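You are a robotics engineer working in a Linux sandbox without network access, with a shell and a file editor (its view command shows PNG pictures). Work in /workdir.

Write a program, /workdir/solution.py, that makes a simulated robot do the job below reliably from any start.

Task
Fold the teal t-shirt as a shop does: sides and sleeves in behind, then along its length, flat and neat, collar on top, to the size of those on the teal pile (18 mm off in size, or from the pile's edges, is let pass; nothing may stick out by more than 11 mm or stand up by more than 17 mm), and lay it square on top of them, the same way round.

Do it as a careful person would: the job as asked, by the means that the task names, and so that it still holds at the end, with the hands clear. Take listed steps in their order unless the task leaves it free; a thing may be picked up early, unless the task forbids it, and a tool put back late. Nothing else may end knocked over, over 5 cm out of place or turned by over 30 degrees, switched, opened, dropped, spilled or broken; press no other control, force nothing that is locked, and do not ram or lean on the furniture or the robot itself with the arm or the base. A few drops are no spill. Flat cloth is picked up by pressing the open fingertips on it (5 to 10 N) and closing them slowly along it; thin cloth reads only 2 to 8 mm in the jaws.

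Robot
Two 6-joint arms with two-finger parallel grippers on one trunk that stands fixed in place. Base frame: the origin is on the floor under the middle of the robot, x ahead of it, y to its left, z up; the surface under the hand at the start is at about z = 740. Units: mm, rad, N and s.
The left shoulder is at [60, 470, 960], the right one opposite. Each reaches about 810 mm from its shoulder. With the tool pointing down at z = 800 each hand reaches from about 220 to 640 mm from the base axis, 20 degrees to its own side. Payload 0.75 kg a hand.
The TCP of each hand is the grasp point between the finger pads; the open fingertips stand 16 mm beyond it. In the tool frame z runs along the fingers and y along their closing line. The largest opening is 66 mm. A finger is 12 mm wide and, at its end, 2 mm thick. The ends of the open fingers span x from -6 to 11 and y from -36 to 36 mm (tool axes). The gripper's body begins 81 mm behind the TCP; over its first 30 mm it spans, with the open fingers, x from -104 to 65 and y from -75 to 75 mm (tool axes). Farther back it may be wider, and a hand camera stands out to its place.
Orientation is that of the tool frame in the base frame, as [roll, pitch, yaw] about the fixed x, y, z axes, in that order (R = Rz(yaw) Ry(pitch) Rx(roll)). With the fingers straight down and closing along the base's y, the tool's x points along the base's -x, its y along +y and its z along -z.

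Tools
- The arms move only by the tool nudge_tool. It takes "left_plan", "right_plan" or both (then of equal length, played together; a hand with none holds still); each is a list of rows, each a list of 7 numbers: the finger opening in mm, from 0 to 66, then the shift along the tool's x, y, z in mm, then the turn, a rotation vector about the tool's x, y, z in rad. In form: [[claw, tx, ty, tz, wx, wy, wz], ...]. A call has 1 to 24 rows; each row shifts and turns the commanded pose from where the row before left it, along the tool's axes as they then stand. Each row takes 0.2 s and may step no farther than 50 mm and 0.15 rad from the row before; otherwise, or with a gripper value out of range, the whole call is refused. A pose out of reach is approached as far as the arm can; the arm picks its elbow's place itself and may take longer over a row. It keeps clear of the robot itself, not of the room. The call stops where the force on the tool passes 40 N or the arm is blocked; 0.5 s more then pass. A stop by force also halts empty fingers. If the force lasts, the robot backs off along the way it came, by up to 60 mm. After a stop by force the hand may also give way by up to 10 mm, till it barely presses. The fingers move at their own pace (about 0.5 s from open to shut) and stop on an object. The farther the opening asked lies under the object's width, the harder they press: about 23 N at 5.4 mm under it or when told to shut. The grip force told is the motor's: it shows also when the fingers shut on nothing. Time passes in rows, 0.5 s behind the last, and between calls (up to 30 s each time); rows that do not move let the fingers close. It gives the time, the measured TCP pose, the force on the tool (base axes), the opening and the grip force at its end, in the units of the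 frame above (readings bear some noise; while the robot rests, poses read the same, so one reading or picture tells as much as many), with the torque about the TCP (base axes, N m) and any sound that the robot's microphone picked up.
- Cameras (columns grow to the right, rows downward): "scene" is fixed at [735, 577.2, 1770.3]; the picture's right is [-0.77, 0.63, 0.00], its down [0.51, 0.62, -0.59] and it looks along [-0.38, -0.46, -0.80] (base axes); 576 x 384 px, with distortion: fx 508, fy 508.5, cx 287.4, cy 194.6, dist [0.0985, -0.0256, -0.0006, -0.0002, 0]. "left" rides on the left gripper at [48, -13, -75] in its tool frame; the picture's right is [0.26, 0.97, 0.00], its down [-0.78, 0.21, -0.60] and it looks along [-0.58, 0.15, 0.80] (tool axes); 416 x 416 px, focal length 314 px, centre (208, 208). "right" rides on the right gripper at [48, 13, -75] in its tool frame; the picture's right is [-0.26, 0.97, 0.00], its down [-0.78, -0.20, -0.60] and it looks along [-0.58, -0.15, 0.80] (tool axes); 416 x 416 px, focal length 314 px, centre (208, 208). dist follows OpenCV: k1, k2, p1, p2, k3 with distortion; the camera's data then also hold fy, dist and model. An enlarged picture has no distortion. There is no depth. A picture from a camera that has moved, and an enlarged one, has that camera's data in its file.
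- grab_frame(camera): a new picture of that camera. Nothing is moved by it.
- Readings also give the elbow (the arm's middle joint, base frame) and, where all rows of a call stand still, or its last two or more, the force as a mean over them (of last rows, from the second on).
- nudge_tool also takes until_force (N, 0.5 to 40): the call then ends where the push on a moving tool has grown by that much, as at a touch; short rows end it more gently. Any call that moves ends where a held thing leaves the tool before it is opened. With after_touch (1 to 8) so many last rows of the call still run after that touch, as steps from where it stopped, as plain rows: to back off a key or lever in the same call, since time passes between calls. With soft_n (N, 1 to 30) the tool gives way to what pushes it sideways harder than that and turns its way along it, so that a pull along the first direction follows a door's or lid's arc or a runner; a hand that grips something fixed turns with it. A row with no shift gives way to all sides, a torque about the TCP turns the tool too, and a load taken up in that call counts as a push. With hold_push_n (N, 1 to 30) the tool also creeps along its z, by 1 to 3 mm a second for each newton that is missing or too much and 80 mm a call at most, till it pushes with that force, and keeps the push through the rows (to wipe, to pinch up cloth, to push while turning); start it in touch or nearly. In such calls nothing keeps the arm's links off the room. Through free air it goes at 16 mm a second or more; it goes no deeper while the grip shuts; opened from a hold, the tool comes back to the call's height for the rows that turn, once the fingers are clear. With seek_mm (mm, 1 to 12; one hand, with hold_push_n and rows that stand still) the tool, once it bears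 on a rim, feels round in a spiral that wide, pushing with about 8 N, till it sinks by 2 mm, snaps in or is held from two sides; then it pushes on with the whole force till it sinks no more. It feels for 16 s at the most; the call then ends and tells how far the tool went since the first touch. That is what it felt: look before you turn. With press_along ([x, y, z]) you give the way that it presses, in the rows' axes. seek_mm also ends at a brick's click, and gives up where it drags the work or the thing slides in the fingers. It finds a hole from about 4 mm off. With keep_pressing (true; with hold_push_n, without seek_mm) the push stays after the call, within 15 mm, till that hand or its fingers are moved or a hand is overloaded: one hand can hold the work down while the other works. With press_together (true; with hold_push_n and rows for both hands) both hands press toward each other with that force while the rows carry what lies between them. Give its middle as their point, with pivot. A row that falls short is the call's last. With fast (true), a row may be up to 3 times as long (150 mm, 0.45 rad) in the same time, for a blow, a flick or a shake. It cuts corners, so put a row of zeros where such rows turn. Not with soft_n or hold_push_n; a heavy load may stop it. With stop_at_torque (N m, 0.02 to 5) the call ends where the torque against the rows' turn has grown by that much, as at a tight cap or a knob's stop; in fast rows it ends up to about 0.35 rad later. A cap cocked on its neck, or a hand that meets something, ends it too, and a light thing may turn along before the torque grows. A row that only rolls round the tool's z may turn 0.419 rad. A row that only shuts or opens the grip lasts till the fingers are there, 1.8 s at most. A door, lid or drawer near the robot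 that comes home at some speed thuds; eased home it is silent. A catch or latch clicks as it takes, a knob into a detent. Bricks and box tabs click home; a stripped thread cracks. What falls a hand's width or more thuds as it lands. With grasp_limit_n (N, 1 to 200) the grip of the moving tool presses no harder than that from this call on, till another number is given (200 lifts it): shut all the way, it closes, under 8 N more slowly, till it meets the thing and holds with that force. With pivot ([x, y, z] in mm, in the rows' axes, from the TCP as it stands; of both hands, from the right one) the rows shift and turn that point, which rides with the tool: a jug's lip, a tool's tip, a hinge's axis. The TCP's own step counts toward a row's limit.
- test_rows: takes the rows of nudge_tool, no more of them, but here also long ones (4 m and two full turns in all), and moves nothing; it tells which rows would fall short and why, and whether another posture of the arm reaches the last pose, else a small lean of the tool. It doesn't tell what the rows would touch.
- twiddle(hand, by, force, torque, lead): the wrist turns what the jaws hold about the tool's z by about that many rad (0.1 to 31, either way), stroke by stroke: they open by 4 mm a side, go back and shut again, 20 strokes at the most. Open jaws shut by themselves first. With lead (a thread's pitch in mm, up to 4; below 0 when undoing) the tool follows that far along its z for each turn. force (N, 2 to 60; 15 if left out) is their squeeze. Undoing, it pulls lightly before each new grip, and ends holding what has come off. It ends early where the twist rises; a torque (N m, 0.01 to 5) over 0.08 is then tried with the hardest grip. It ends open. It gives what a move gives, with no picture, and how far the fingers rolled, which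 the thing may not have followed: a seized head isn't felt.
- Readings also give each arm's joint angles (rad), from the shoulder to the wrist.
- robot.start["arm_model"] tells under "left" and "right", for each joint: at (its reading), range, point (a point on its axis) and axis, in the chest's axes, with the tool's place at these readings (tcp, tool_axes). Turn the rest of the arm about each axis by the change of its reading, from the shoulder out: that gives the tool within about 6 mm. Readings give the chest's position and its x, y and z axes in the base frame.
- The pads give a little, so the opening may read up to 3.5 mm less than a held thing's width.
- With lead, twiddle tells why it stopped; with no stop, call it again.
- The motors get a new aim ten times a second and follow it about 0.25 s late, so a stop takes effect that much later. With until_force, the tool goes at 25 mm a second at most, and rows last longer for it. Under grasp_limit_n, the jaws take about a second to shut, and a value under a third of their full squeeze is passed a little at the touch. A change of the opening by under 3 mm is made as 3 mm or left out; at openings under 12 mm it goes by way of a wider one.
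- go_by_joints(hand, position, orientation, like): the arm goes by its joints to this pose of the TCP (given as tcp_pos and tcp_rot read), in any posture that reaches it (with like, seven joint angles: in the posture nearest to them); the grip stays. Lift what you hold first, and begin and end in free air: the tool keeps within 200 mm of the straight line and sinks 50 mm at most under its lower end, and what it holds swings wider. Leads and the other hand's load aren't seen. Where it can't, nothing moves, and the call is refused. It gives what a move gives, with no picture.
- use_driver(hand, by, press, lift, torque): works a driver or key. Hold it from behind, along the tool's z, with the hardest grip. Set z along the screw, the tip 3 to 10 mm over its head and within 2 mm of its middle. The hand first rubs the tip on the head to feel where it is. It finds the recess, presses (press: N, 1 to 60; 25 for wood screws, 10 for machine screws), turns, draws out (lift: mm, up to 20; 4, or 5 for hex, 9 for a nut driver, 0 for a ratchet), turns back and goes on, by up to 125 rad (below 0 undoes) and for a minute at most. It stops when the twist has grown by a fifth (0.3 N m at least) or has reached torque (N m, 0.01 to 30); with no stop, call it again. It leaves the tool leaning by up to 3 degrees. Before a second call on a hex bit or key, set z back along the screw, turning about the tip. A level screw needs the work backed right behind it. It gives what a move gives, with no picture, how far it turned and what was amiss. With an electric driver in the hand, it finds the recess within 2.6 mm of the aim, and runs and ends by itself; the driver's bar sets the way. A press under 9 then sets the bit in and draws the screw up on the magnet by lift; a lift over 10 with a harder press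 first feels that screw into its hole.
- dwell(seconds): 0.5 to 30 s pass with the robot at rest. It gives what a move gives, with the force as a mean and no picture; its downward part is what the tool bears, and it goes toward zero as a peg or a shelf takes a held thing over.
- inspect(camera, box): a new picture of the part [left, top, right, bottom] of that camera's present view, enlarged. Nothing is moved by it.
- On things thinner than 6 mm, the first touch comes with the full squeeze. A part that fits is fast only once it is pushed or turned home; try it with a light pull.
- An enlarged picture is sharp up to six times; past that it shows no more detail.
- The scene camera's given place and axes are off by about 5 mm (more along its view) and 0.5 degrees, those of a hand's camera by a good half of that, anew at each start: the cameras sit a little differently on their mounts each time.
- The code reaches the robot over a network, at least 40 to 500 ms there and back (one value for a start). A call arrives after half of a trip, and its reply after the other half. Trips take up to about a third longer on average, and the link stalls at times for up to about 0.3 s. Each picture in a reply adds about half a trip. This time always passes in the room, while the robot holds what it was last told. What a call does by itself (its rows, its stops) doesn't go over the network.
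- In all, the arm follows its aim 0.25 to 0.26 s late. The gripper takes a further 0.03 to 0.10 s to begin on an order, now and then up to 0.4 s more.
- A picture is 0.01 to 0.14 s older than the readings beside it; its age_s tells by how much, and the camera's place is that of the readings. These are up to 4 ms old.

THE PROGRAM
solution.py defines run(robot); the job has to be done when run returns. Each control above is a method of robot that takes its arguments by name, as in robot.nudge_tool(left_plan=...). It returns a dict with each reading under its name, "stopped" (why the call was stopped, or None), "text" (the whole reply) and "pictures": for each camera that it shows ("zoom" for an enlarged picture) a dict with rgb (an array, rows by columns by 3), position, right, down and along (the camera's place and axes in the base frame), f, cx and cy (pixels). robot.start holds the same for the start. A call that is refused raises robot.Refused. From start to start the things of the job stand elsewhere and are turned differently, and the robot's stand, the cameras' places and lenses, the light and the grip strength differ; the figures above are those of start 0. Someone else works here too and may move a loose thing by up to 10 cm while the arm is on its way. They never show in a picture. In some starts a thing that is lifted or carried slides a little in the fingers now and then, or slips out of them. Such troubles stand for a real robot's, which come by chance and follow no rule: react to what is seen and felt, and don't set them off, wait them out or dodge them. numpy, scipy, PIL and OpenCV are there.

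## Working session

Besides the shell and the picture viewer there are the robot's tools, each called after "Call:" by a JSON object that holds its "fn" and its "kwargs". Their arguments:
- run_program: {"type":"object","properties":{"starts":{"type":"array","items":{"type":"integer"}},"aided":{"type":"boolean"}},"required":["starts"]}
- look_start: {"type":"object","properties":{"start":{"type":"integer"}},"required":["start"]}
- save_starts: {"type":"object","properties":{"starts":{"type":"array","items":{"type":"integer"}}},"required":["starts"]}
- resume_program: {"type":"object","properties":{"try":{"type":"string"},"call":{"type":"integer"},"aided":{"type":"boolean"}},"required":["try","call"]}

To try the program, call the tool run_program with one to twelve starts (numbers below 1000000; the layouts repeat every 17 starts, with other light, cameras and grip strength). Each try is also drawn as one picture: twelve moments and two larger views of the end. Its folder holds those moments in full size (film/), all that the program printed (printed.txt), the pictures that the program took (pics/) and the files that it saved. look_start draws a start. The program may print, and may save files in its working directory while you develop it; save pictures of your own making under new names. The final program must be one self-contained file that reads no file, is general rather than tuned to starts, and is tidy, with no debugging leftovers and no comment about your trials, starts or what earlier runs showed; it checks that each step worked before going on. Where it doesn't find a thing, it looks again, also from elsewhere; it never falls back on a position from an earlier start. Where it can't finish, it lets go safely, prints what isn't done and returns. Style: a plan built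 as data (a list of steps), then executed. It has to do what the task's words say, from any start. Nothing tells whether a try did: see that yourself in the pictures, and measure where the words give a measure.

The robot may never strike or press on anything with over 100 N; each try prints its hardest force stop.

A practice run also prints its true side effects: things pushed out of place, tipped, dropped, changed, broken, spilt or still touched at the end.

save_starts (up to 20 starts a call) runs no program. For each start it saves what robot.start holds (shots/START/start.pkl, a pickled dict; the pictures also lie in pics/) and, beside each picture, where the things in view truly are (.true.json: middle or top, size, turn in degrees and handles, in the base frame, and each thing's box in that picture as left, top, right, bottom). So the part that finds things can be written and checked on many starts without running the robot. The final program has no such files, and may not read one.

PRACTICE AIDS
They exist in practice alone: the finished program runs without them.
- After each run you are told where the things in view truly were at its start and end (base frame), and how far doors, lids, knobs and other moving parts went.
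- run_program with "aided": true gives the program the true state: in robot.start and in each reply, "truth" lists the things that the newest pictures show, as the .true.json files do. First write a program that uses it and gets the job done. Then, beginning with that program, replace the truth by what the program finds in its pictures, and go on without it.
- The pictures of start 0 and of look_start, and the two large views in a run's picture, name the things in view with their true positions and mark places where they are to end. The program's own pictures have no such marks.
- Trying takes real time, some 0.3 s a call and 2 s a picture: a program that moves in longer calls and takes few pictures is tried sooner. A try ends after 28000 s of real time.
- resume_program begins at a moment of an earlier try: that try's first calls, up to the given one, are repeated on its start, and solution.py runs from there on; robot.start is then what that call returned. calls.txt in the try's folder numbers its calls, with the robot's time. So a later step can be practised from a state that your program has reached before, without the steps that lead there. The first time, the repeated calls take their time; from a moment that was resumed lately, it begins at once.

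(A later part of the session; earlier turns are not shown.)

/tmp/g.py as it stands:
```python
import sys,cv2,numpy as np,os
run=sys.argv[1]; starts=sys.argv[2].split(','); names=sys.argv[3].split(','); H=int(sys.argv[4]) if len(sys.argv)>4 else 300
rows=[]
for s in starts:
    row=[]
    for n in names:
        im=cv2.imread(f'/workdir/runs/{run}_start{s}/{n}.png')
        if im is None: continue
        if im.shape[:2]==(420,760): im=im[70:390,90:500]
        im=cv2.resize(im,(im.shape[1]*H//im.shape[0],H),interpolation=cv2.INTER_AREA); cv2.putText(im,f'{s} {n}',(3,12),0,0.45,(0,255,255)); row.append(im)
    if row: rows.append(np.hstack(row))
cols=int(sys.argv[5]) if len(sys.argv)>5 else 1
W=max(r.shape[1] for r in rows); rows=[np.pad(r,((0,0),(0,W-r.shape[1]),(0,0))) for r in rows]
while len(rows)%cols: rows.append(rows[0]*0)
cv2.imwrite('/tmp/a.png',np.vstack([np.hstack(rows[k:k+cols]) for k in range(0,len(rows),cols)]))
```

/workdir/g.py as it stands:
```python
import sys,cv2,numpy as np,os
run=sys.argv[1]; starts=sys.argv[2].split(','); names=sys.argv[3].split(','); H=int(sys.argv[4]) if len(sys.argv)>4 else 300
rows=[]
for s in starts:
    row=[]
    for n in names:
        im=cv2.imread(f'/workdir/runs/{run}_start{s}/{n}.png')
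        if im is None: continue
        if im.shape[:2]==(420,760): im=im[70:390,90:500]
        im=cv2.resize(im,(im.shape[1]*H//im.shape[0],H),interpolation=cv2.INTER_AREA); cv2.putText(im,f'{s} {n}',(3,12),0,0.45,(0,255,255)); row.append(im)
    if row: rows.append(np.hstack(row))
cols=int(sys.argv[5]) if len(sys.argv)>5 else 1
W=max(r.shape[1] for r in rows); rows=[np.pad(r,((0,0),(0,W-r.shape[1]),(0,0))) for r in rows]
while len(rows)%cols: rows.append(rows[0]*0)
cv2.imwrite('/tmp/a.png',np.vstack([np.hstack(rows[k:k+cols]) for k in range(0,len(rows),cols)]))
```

View /tmp/b.png

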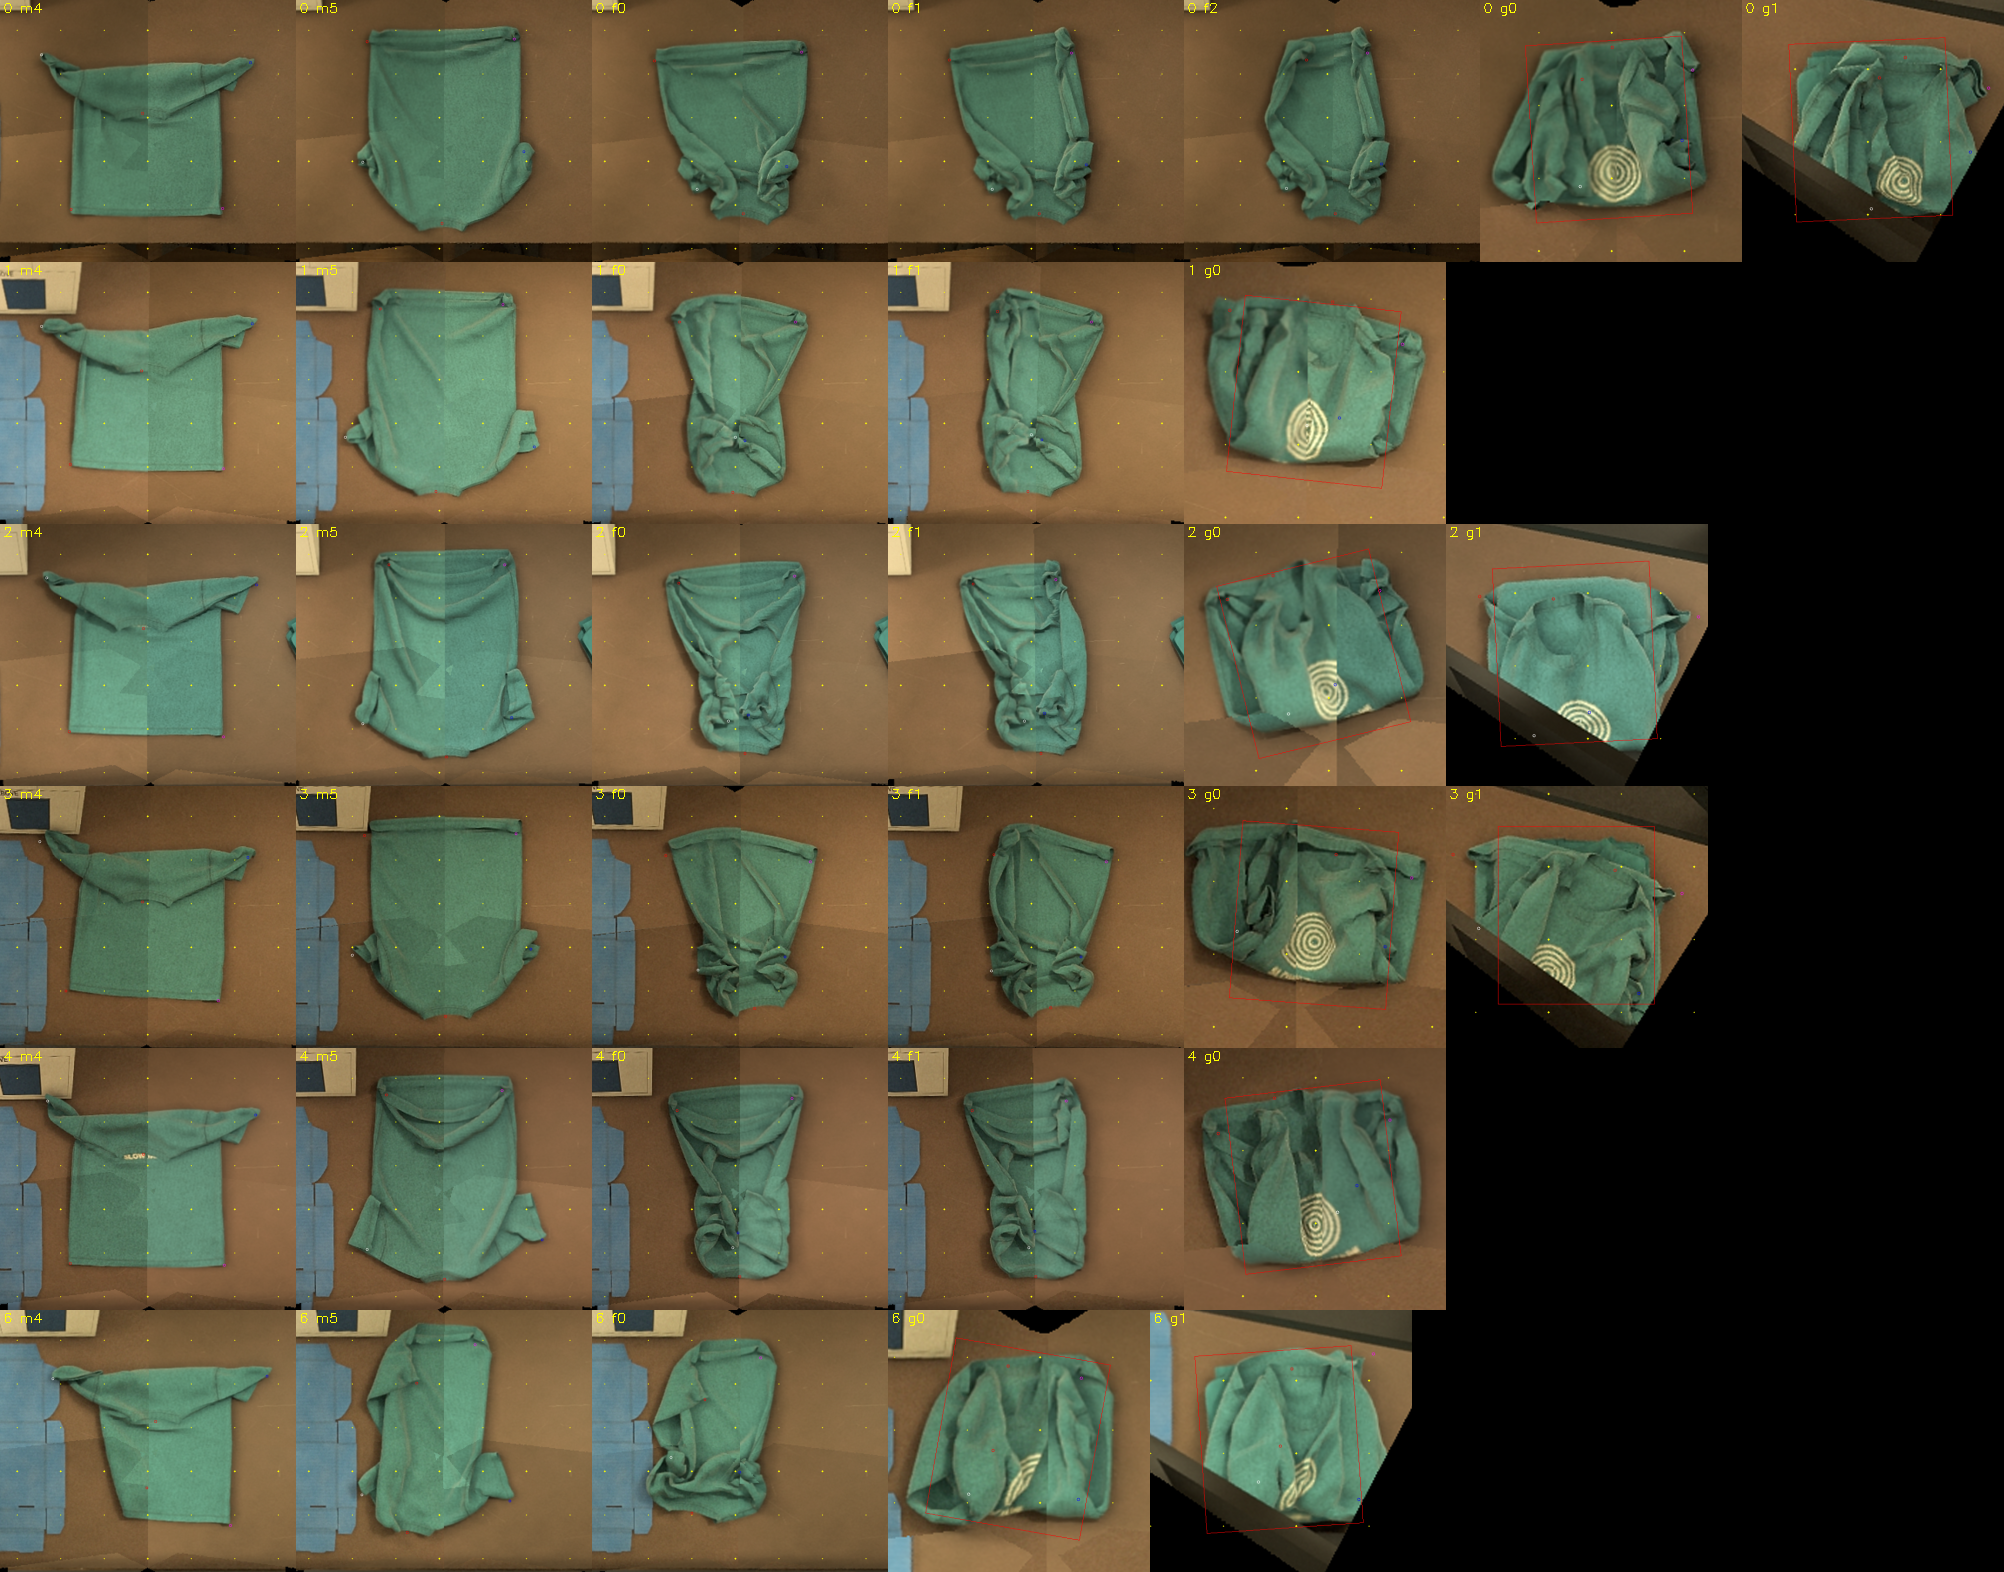

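View /tmp/a.png

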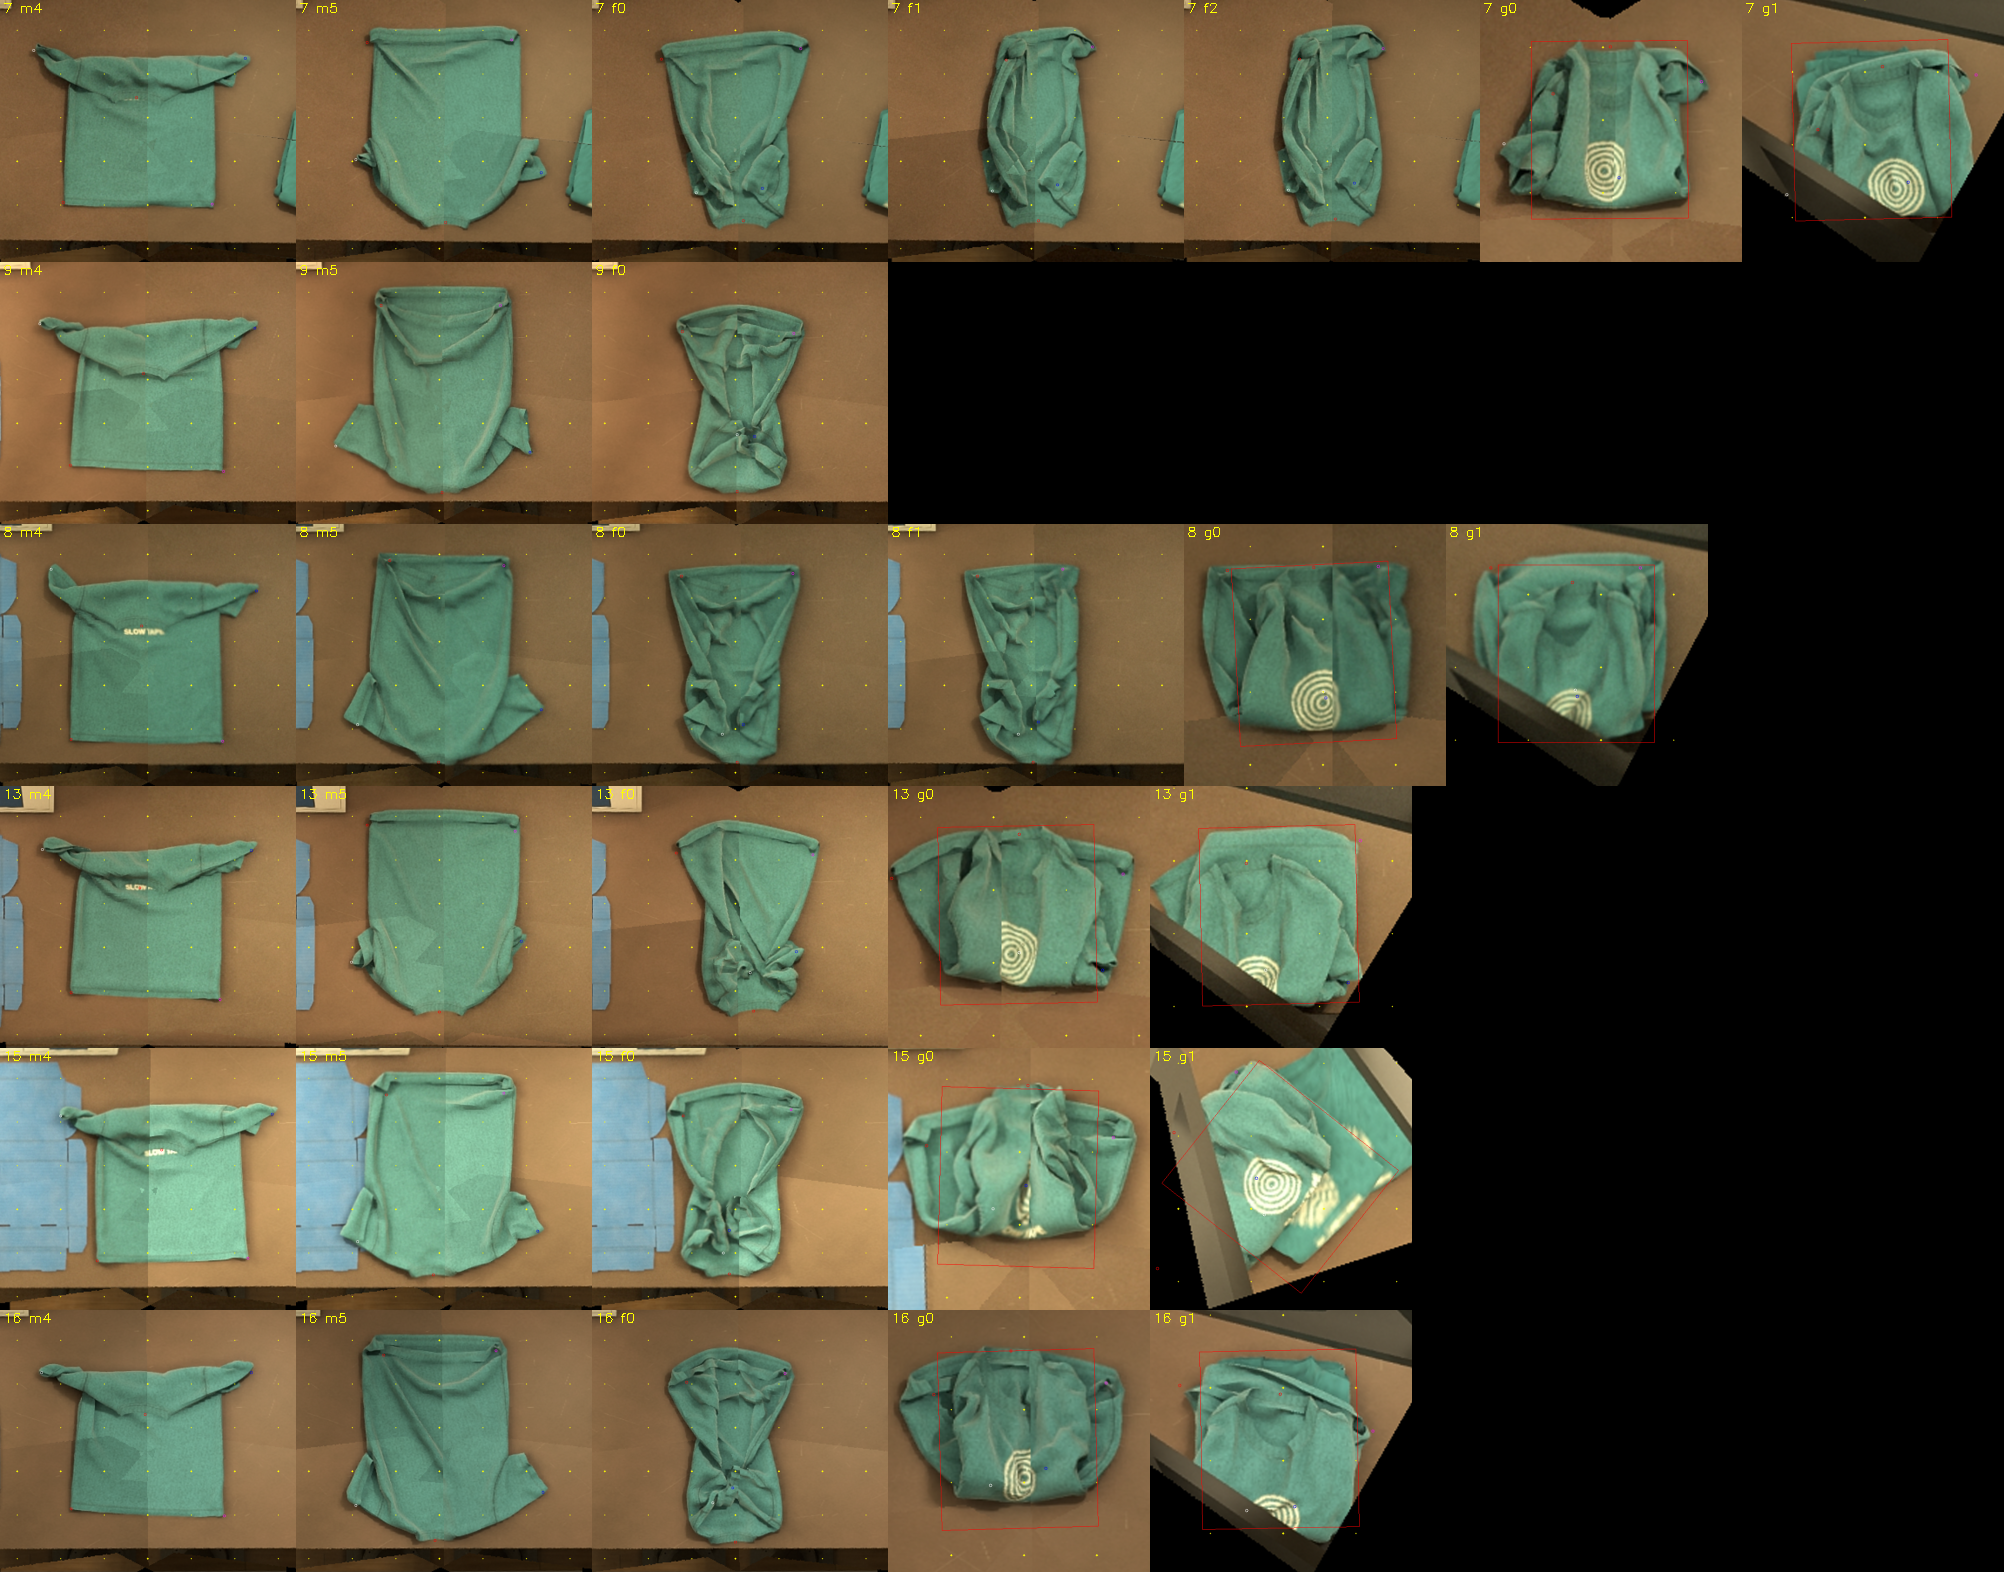

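```bash
cd /workdir; for r in 012 013 014 015; do echo $r $(ls runs/${r}_start0 runs/${r}_start9 | grep png | sort -u | tr '\n' ' '); done; python3 g.py 015 0,1,2,4,7,9,11,15 f0,f1,k0,k1,g0,g0z,g1 235 2>/dev/null; cp /tmp/a.png /tmp/b.png; python3 g.py 014 0,1,3,4,7,9,11,15 f0,f1,f2,g0,g0z,g1,g1z 235 2>/dev/null
```

```text
012 f0.png f0a.png f1.png f1a.png film.png m0.png m1.png m2.png m3.png m4.png m5.png
013 f0.png f0a.png f1.png f1a.png film.png g0.png g1.png h0.png h1.png m0.png m1.png m2.png m4.png m5.png
014 f0.png f1.png film.png g0.png h0.png m0.png m1.png m2.png m4.png m5.png p0.png
015 f0.png f1.png film.png m0.png m1.png m2.png m4.png m5.png
```

View /tmp/b.png

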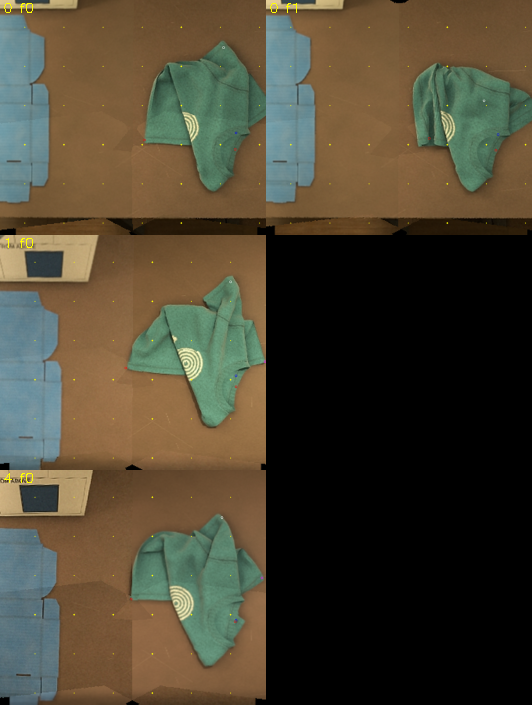

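View /tmp/a.png

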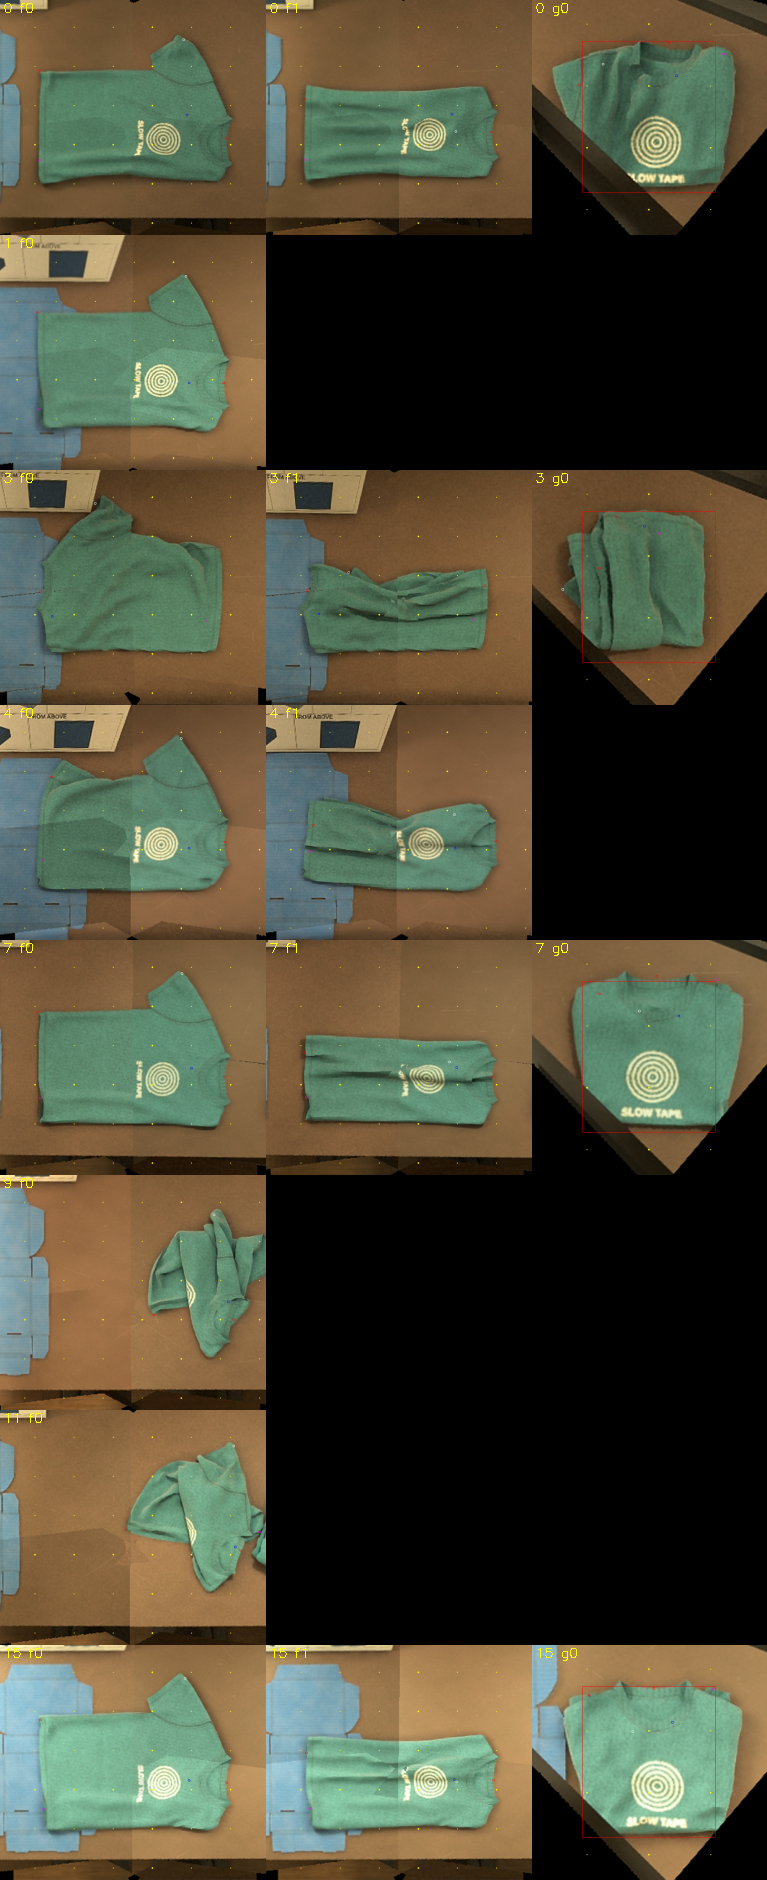

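```bash
cd /workdir; sed -n '/^def sides/,$p' d2/e11.py; cat d2/x.py; ls runs/016_start0 runs/015_start13 runs/015_start16 runs/015_start6; python3 g.py 013 0,1,3,4,7,9,11,13,15,16 f0,f1,g0,g1,h0,h1 200 2 2>/dev/null; cp /tmp/a.png /tmp/b.png; python3 g.py 014 0,5,6,7,13,15,16 m5,f0,f1,g0,h0 260 2 2>/dev/null
```

```text
def sides(a,robot,V,views):
    m=shirt_in(views,np.array([450,0])); O,u,W0=frame_of(m); W=V['W']; w=V['sw']; log('FRAME',O,u,W0)
    p,q=ends_on(m,O-across(u)*W/2,u); log('LINE',p,q)
    a.move(right=look('right',[480,-330,1100],[600,-100]))
    grab(a,'left',p+u*V['end'],u,w,0.); grab(a,'right',q-u*(V['end']+3),u,w,0.)
    P=Pair(a); X=V['X']+w/2; Y=V['Y']; H=np.pi/2
    a.move(**path(P(P.c+[3,10],P.h,70,keep=1),P(P.c+[5,45],P.h-0.3,180,keep=0.5),P((490,0),H+0.77,300),P((600,Y-25),H+0.25,385),P((X+375,Y),H,372)),rest=3)
    lean,wipe=V['rel'][0]
    a.move(step=38,**path(*[P((X+dx,Y),H,h,lean,(0,-0.4*(dx<200))) for dx,h in ((330,315),(255,240),(195,165),(160,125),(95,70),(50,35))]))
    a.move(step=25,**path(P((X+14,Y),H,15,lean,(0,-.4)),P((X,Y),H,V['low'],lean,(0,-.4)))); a.settle(**P((X,Y),H,V['low'],lean,(0,-.4)))
    let_go(a,np.array([-1.,0]),w+4,wipe)
    views,c=overview(a,'f0.png',robot,1,Y); m=shirt_in(views,np.array([450,Y]))
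    O=np.array([X,Y]); u=np.array([0.,1.]); f=np.polyfit(*side_line(m,O,u,1,-170,170),1); O=O+across(u)*f[1]; u=way(angle_of(u)+np.arctan(f[0])); n=-across(u)
    p,q=ends_on(m,O+n*W,u); log('LINE',O,u,p,q,np.median(side_line(m,O,u,-1,20,170)[1]))
    a.pinch(w,left=grip('left',q-u*V['end'],u,-1.57),right=grip('right',p+u*(V['end']+3),u,1.57))
    P=Pair(a); lean,wipe=V['rel'][1]; H=P.h; at_=lambda dx,h,l=0.:P(P.c+n*(dx-w/2+3),H,h,l)
    a.move(step=35,**path(at_(-10,45),at_(-50,105),at_(-105,148),at_(-145,158)),rest=2)
    a.move(step=28,**path(*[at_(dx,h,-lean) for dx,h in ((-140,125),(-95,72),(-50,36),(-14,16),(0,V['low']))])); a.settle(**at_(0,V['low'],-lean))
    let_go(a,n,w+4,wipe)
    return overview(a,'f1.png',robot,-1,Y)[0]
def box_of(robot,state):
    p=robot.start['pictures']['scene']; d=at(state[:2],40)-p['position']; x,y=np.array([d@p['right'],d@p['down']])/(d@p['along'])*p['f']+[p['cx'],p['cy']]
    x,y=np.clip(x,80,495),np.clip(y,70,313); return [int(x-80),int(y-70),int(x+80),int(y+70)]
def length(a,robot,V,views):
    Y=V['Y']; m=shirt_in(views,np.array([400,Y])); O=middle_of(m); u=np.array([0.,1.])
    for _ in range(2):
        F=[np.polyfit(*side_line(m,O,u,s,-170,170),1) for s in (1,-1)]; f=(F[0]+F[1])/2; O=O+across(u)*f[1]; u=way(angle_of(u)+np.arctan(f[0]))
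    lo,hi=np.percentile((MAP[m]-O)@u,[0.15,99.5]); n=-across(u); log('STRIP',O,u,F,lo,hi)
    near,far=ends_on(m,O+u*(lo+V['chest']),n); w=V['lw']; top=0.; state=np.array([450.,0.,0.])
    pc,pu=MEM['pile']; home,_=see_pile(a,robot,np.array([*pc,angle_of(pu)]),name='p0.png'); MEM['home']=home; goal=np.array([V['px'],Y+V['py'],0.25])
    fetch=lambda:slide(a,robot,home,goal,np.array([0.5,1,70]),0.2,36.,'pf')
    if V['pile']: state=fetch(); top=41.
    a.move(right=look('right',[330,-250,1100],[400,-100]))
    grab(a,'left',far-n*V['inset'],n,w,-3.14)
    p=near+n*V['inset']; yaw=angle_of(n)
    for off,lean in ((0,.45),(.15,.45),(.3,.45),(.4,.5),(.5,.55),(.7,.6)):
        q=leaning('right',p,yaw+off,lean)
        if reaches('right',q+pose([0,0,30])): break
    a.pinch(w,right=q); P=Pair(a); P.q['right'][5]-=off; pu=way(state[2]); H=np.pi/2+state[2]; al=(0.3,0.12); end=state[:2]-pu*(V['chest']/2-w/2)
    a.move(step=35,**path(P(P.c-u*V['peel']*0.2,P.h,60,keep=1),P(P.c-u*V['peel']*0.7,P.h,170,keep=1),P(P.c-u*V['peel'],P.h+0.2,262,keep=0.5,along=(0.1,0.2))))
    a.move(step=35,**path(P((P.c-u*V['peel']+end+pu*250)/2,(P.h+0.2+H)/2,top+265,along=al),P(end+pu*255,H,top+250,along=al)),rest=3)
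    lean,wipe=V['rel'][2]
    a.move(step=30,**path(*[P(end+pu*dx,H,top+h,lean,al) for dx,h in ((215,205),(150,140),(80,72),(35,36),(8,20),(0,V['plow']))])); a.settle(**P(end,H,top+V['plow'],lean,al))
    let_go(a,-pu,w+4,min(wipe,24))
    a.move(left=[a.aim('left',60)+pose([30,120,0]),hp('left',[380,200,1050])],right=[a.aim('right',100)+pose([80,0,0],a.aim('right')[3:5]*-1),above('right',state[:2])]); v=a.view('right'); c=corners(robot)
    draw([v],'g0.png',top+16,zoom=3,box=np.array([*(state[:2]-190),*(state[:2]+190)]),pts=c,polys=[[state[:2]+spin(np.array(k)*[122,107.5],state[2]) for k in ((1,1),(1,-1),(-1,-1),(-1,1))]])
    cv2.imwrite('h0.png',robot.inspect(camera='scene',box=box_of(robot,state))['pictures']['zoom']['rgb'][...,::-1])
    if V['pile']:
        slide(a,robot,state,home,np.array([1,1,120]),0.45,50.,'pr'); corners(robot)
def run(robot):
    a=Arms(robot); t=shirt_of(robot.start); L=layout(t); MEM['L']=L
    order=[0,1,3,4,5,6,7,9,11,13,15,16]; n=order.index(L); R=[(0.35,14),(0.,36),(0.35,36),(0.,0)]
    V=dict(y0={7:15,11:25,5:-25,6:-25,15:-40}.get(L,0),sleeves=450,hw=32.,hd=17,hemlow=(6,-3)[n%2],W=216,sw=(30.,38.)[n//6],end=(11,18)[n//3%2],X=295,Y=(105,125)[n//2%2] if n%2 else 50,low=(9,14)[n//4%2],
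           rel=(R[n%4],R[(n+n//4+1)%4],R[n//2%3]),chest=240,lw=(34.,46.)[n//2%2],inset=(16,28)[n%3==0],peel=(150,0)[n%3==1],pile=n%2==1,px=390,py=-392,plow=(15,22)[n//6])
    log('layout',L,V)
    try: length(a,robot,V,sides(a,robot,V,spread(a,robot,V)))
    except Trouble as e: print('trouble',e)
def run(robot):
    a=Arms(robot); restore(a); views=[a.view(h) for h in HANDS]+sweep(a,OVER[1:],50)
    m=shirt_in(views,np.array([400,50])); T,u,L=axis_of(m,170); n=-across(u); H=angle_of(n); w=60.
    near,far=ends_on(m,T+u*240,n); log(near,far)
    firm(a,w,dict(left=grip('left',far-n*30,n,-3.14),right=leaning('right',near+n*30,angle_of(n),.3)),dict(left=-n*5,right=n*5),10.)
    P=Pair(a); go=lambda y,h:P(P.c+u*y,P.h,h,keep=1.)
    for k,(y,h) in enumerate(((-20,100),(-60,180),(-100,262))):
        a.move(step=35,rest=2,**go(y,h)); zoom(robot,f'k{k}',at(P.c+u*y,h/2),(95,80))
    a.move(step=30,**path(go(-70,215),go(0,140),go(65,72),go(110,36),go(135,20)))
    let_go(a,dict.fromkeys(HANDS,u*14),w); top_shot(a,robot,'g0',P.c+u*40,0,-np.pi/2)
runs/015_start13:
calls.txt
f0.png
f1.png
film
film.png
g0.png
g0z.png
g1.png
g1z.png
k0.png
k1.png
k2.png
log.txt
m0.png
m1.png
m2.png
m4.png
m5.png
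p0.png
pf0.png
pf1.png
pics
pr0.png
printed.txt
solution.py
states.pkl
views.pkl

runs/015_start16:
calls.txt
film
film.png
log.txt
m0.png
m1.png
m2.png
m4.png
m5.png
pics
printed.txt
solution.py
states.pkl
views.pkl

runs/015_start6:
calls.txt
f0.png
f1.png
film
film.png
g0.png
g0z.png
g1.png
g1z.png
k0.png
k1.png
k2.png
log.txt
m0.png
m1.png
m2.png
m4.png
m5.png
p0.png
pf0.png
pics
pr0.png
printed.txt
solution.py
states.pkl
views.pkl

runs/016_start0:
calls.txt
film
film.png
k0.png
k1.png
log.txt
pics
printed.txt
solution.py
states.pkl
views.pkl
```

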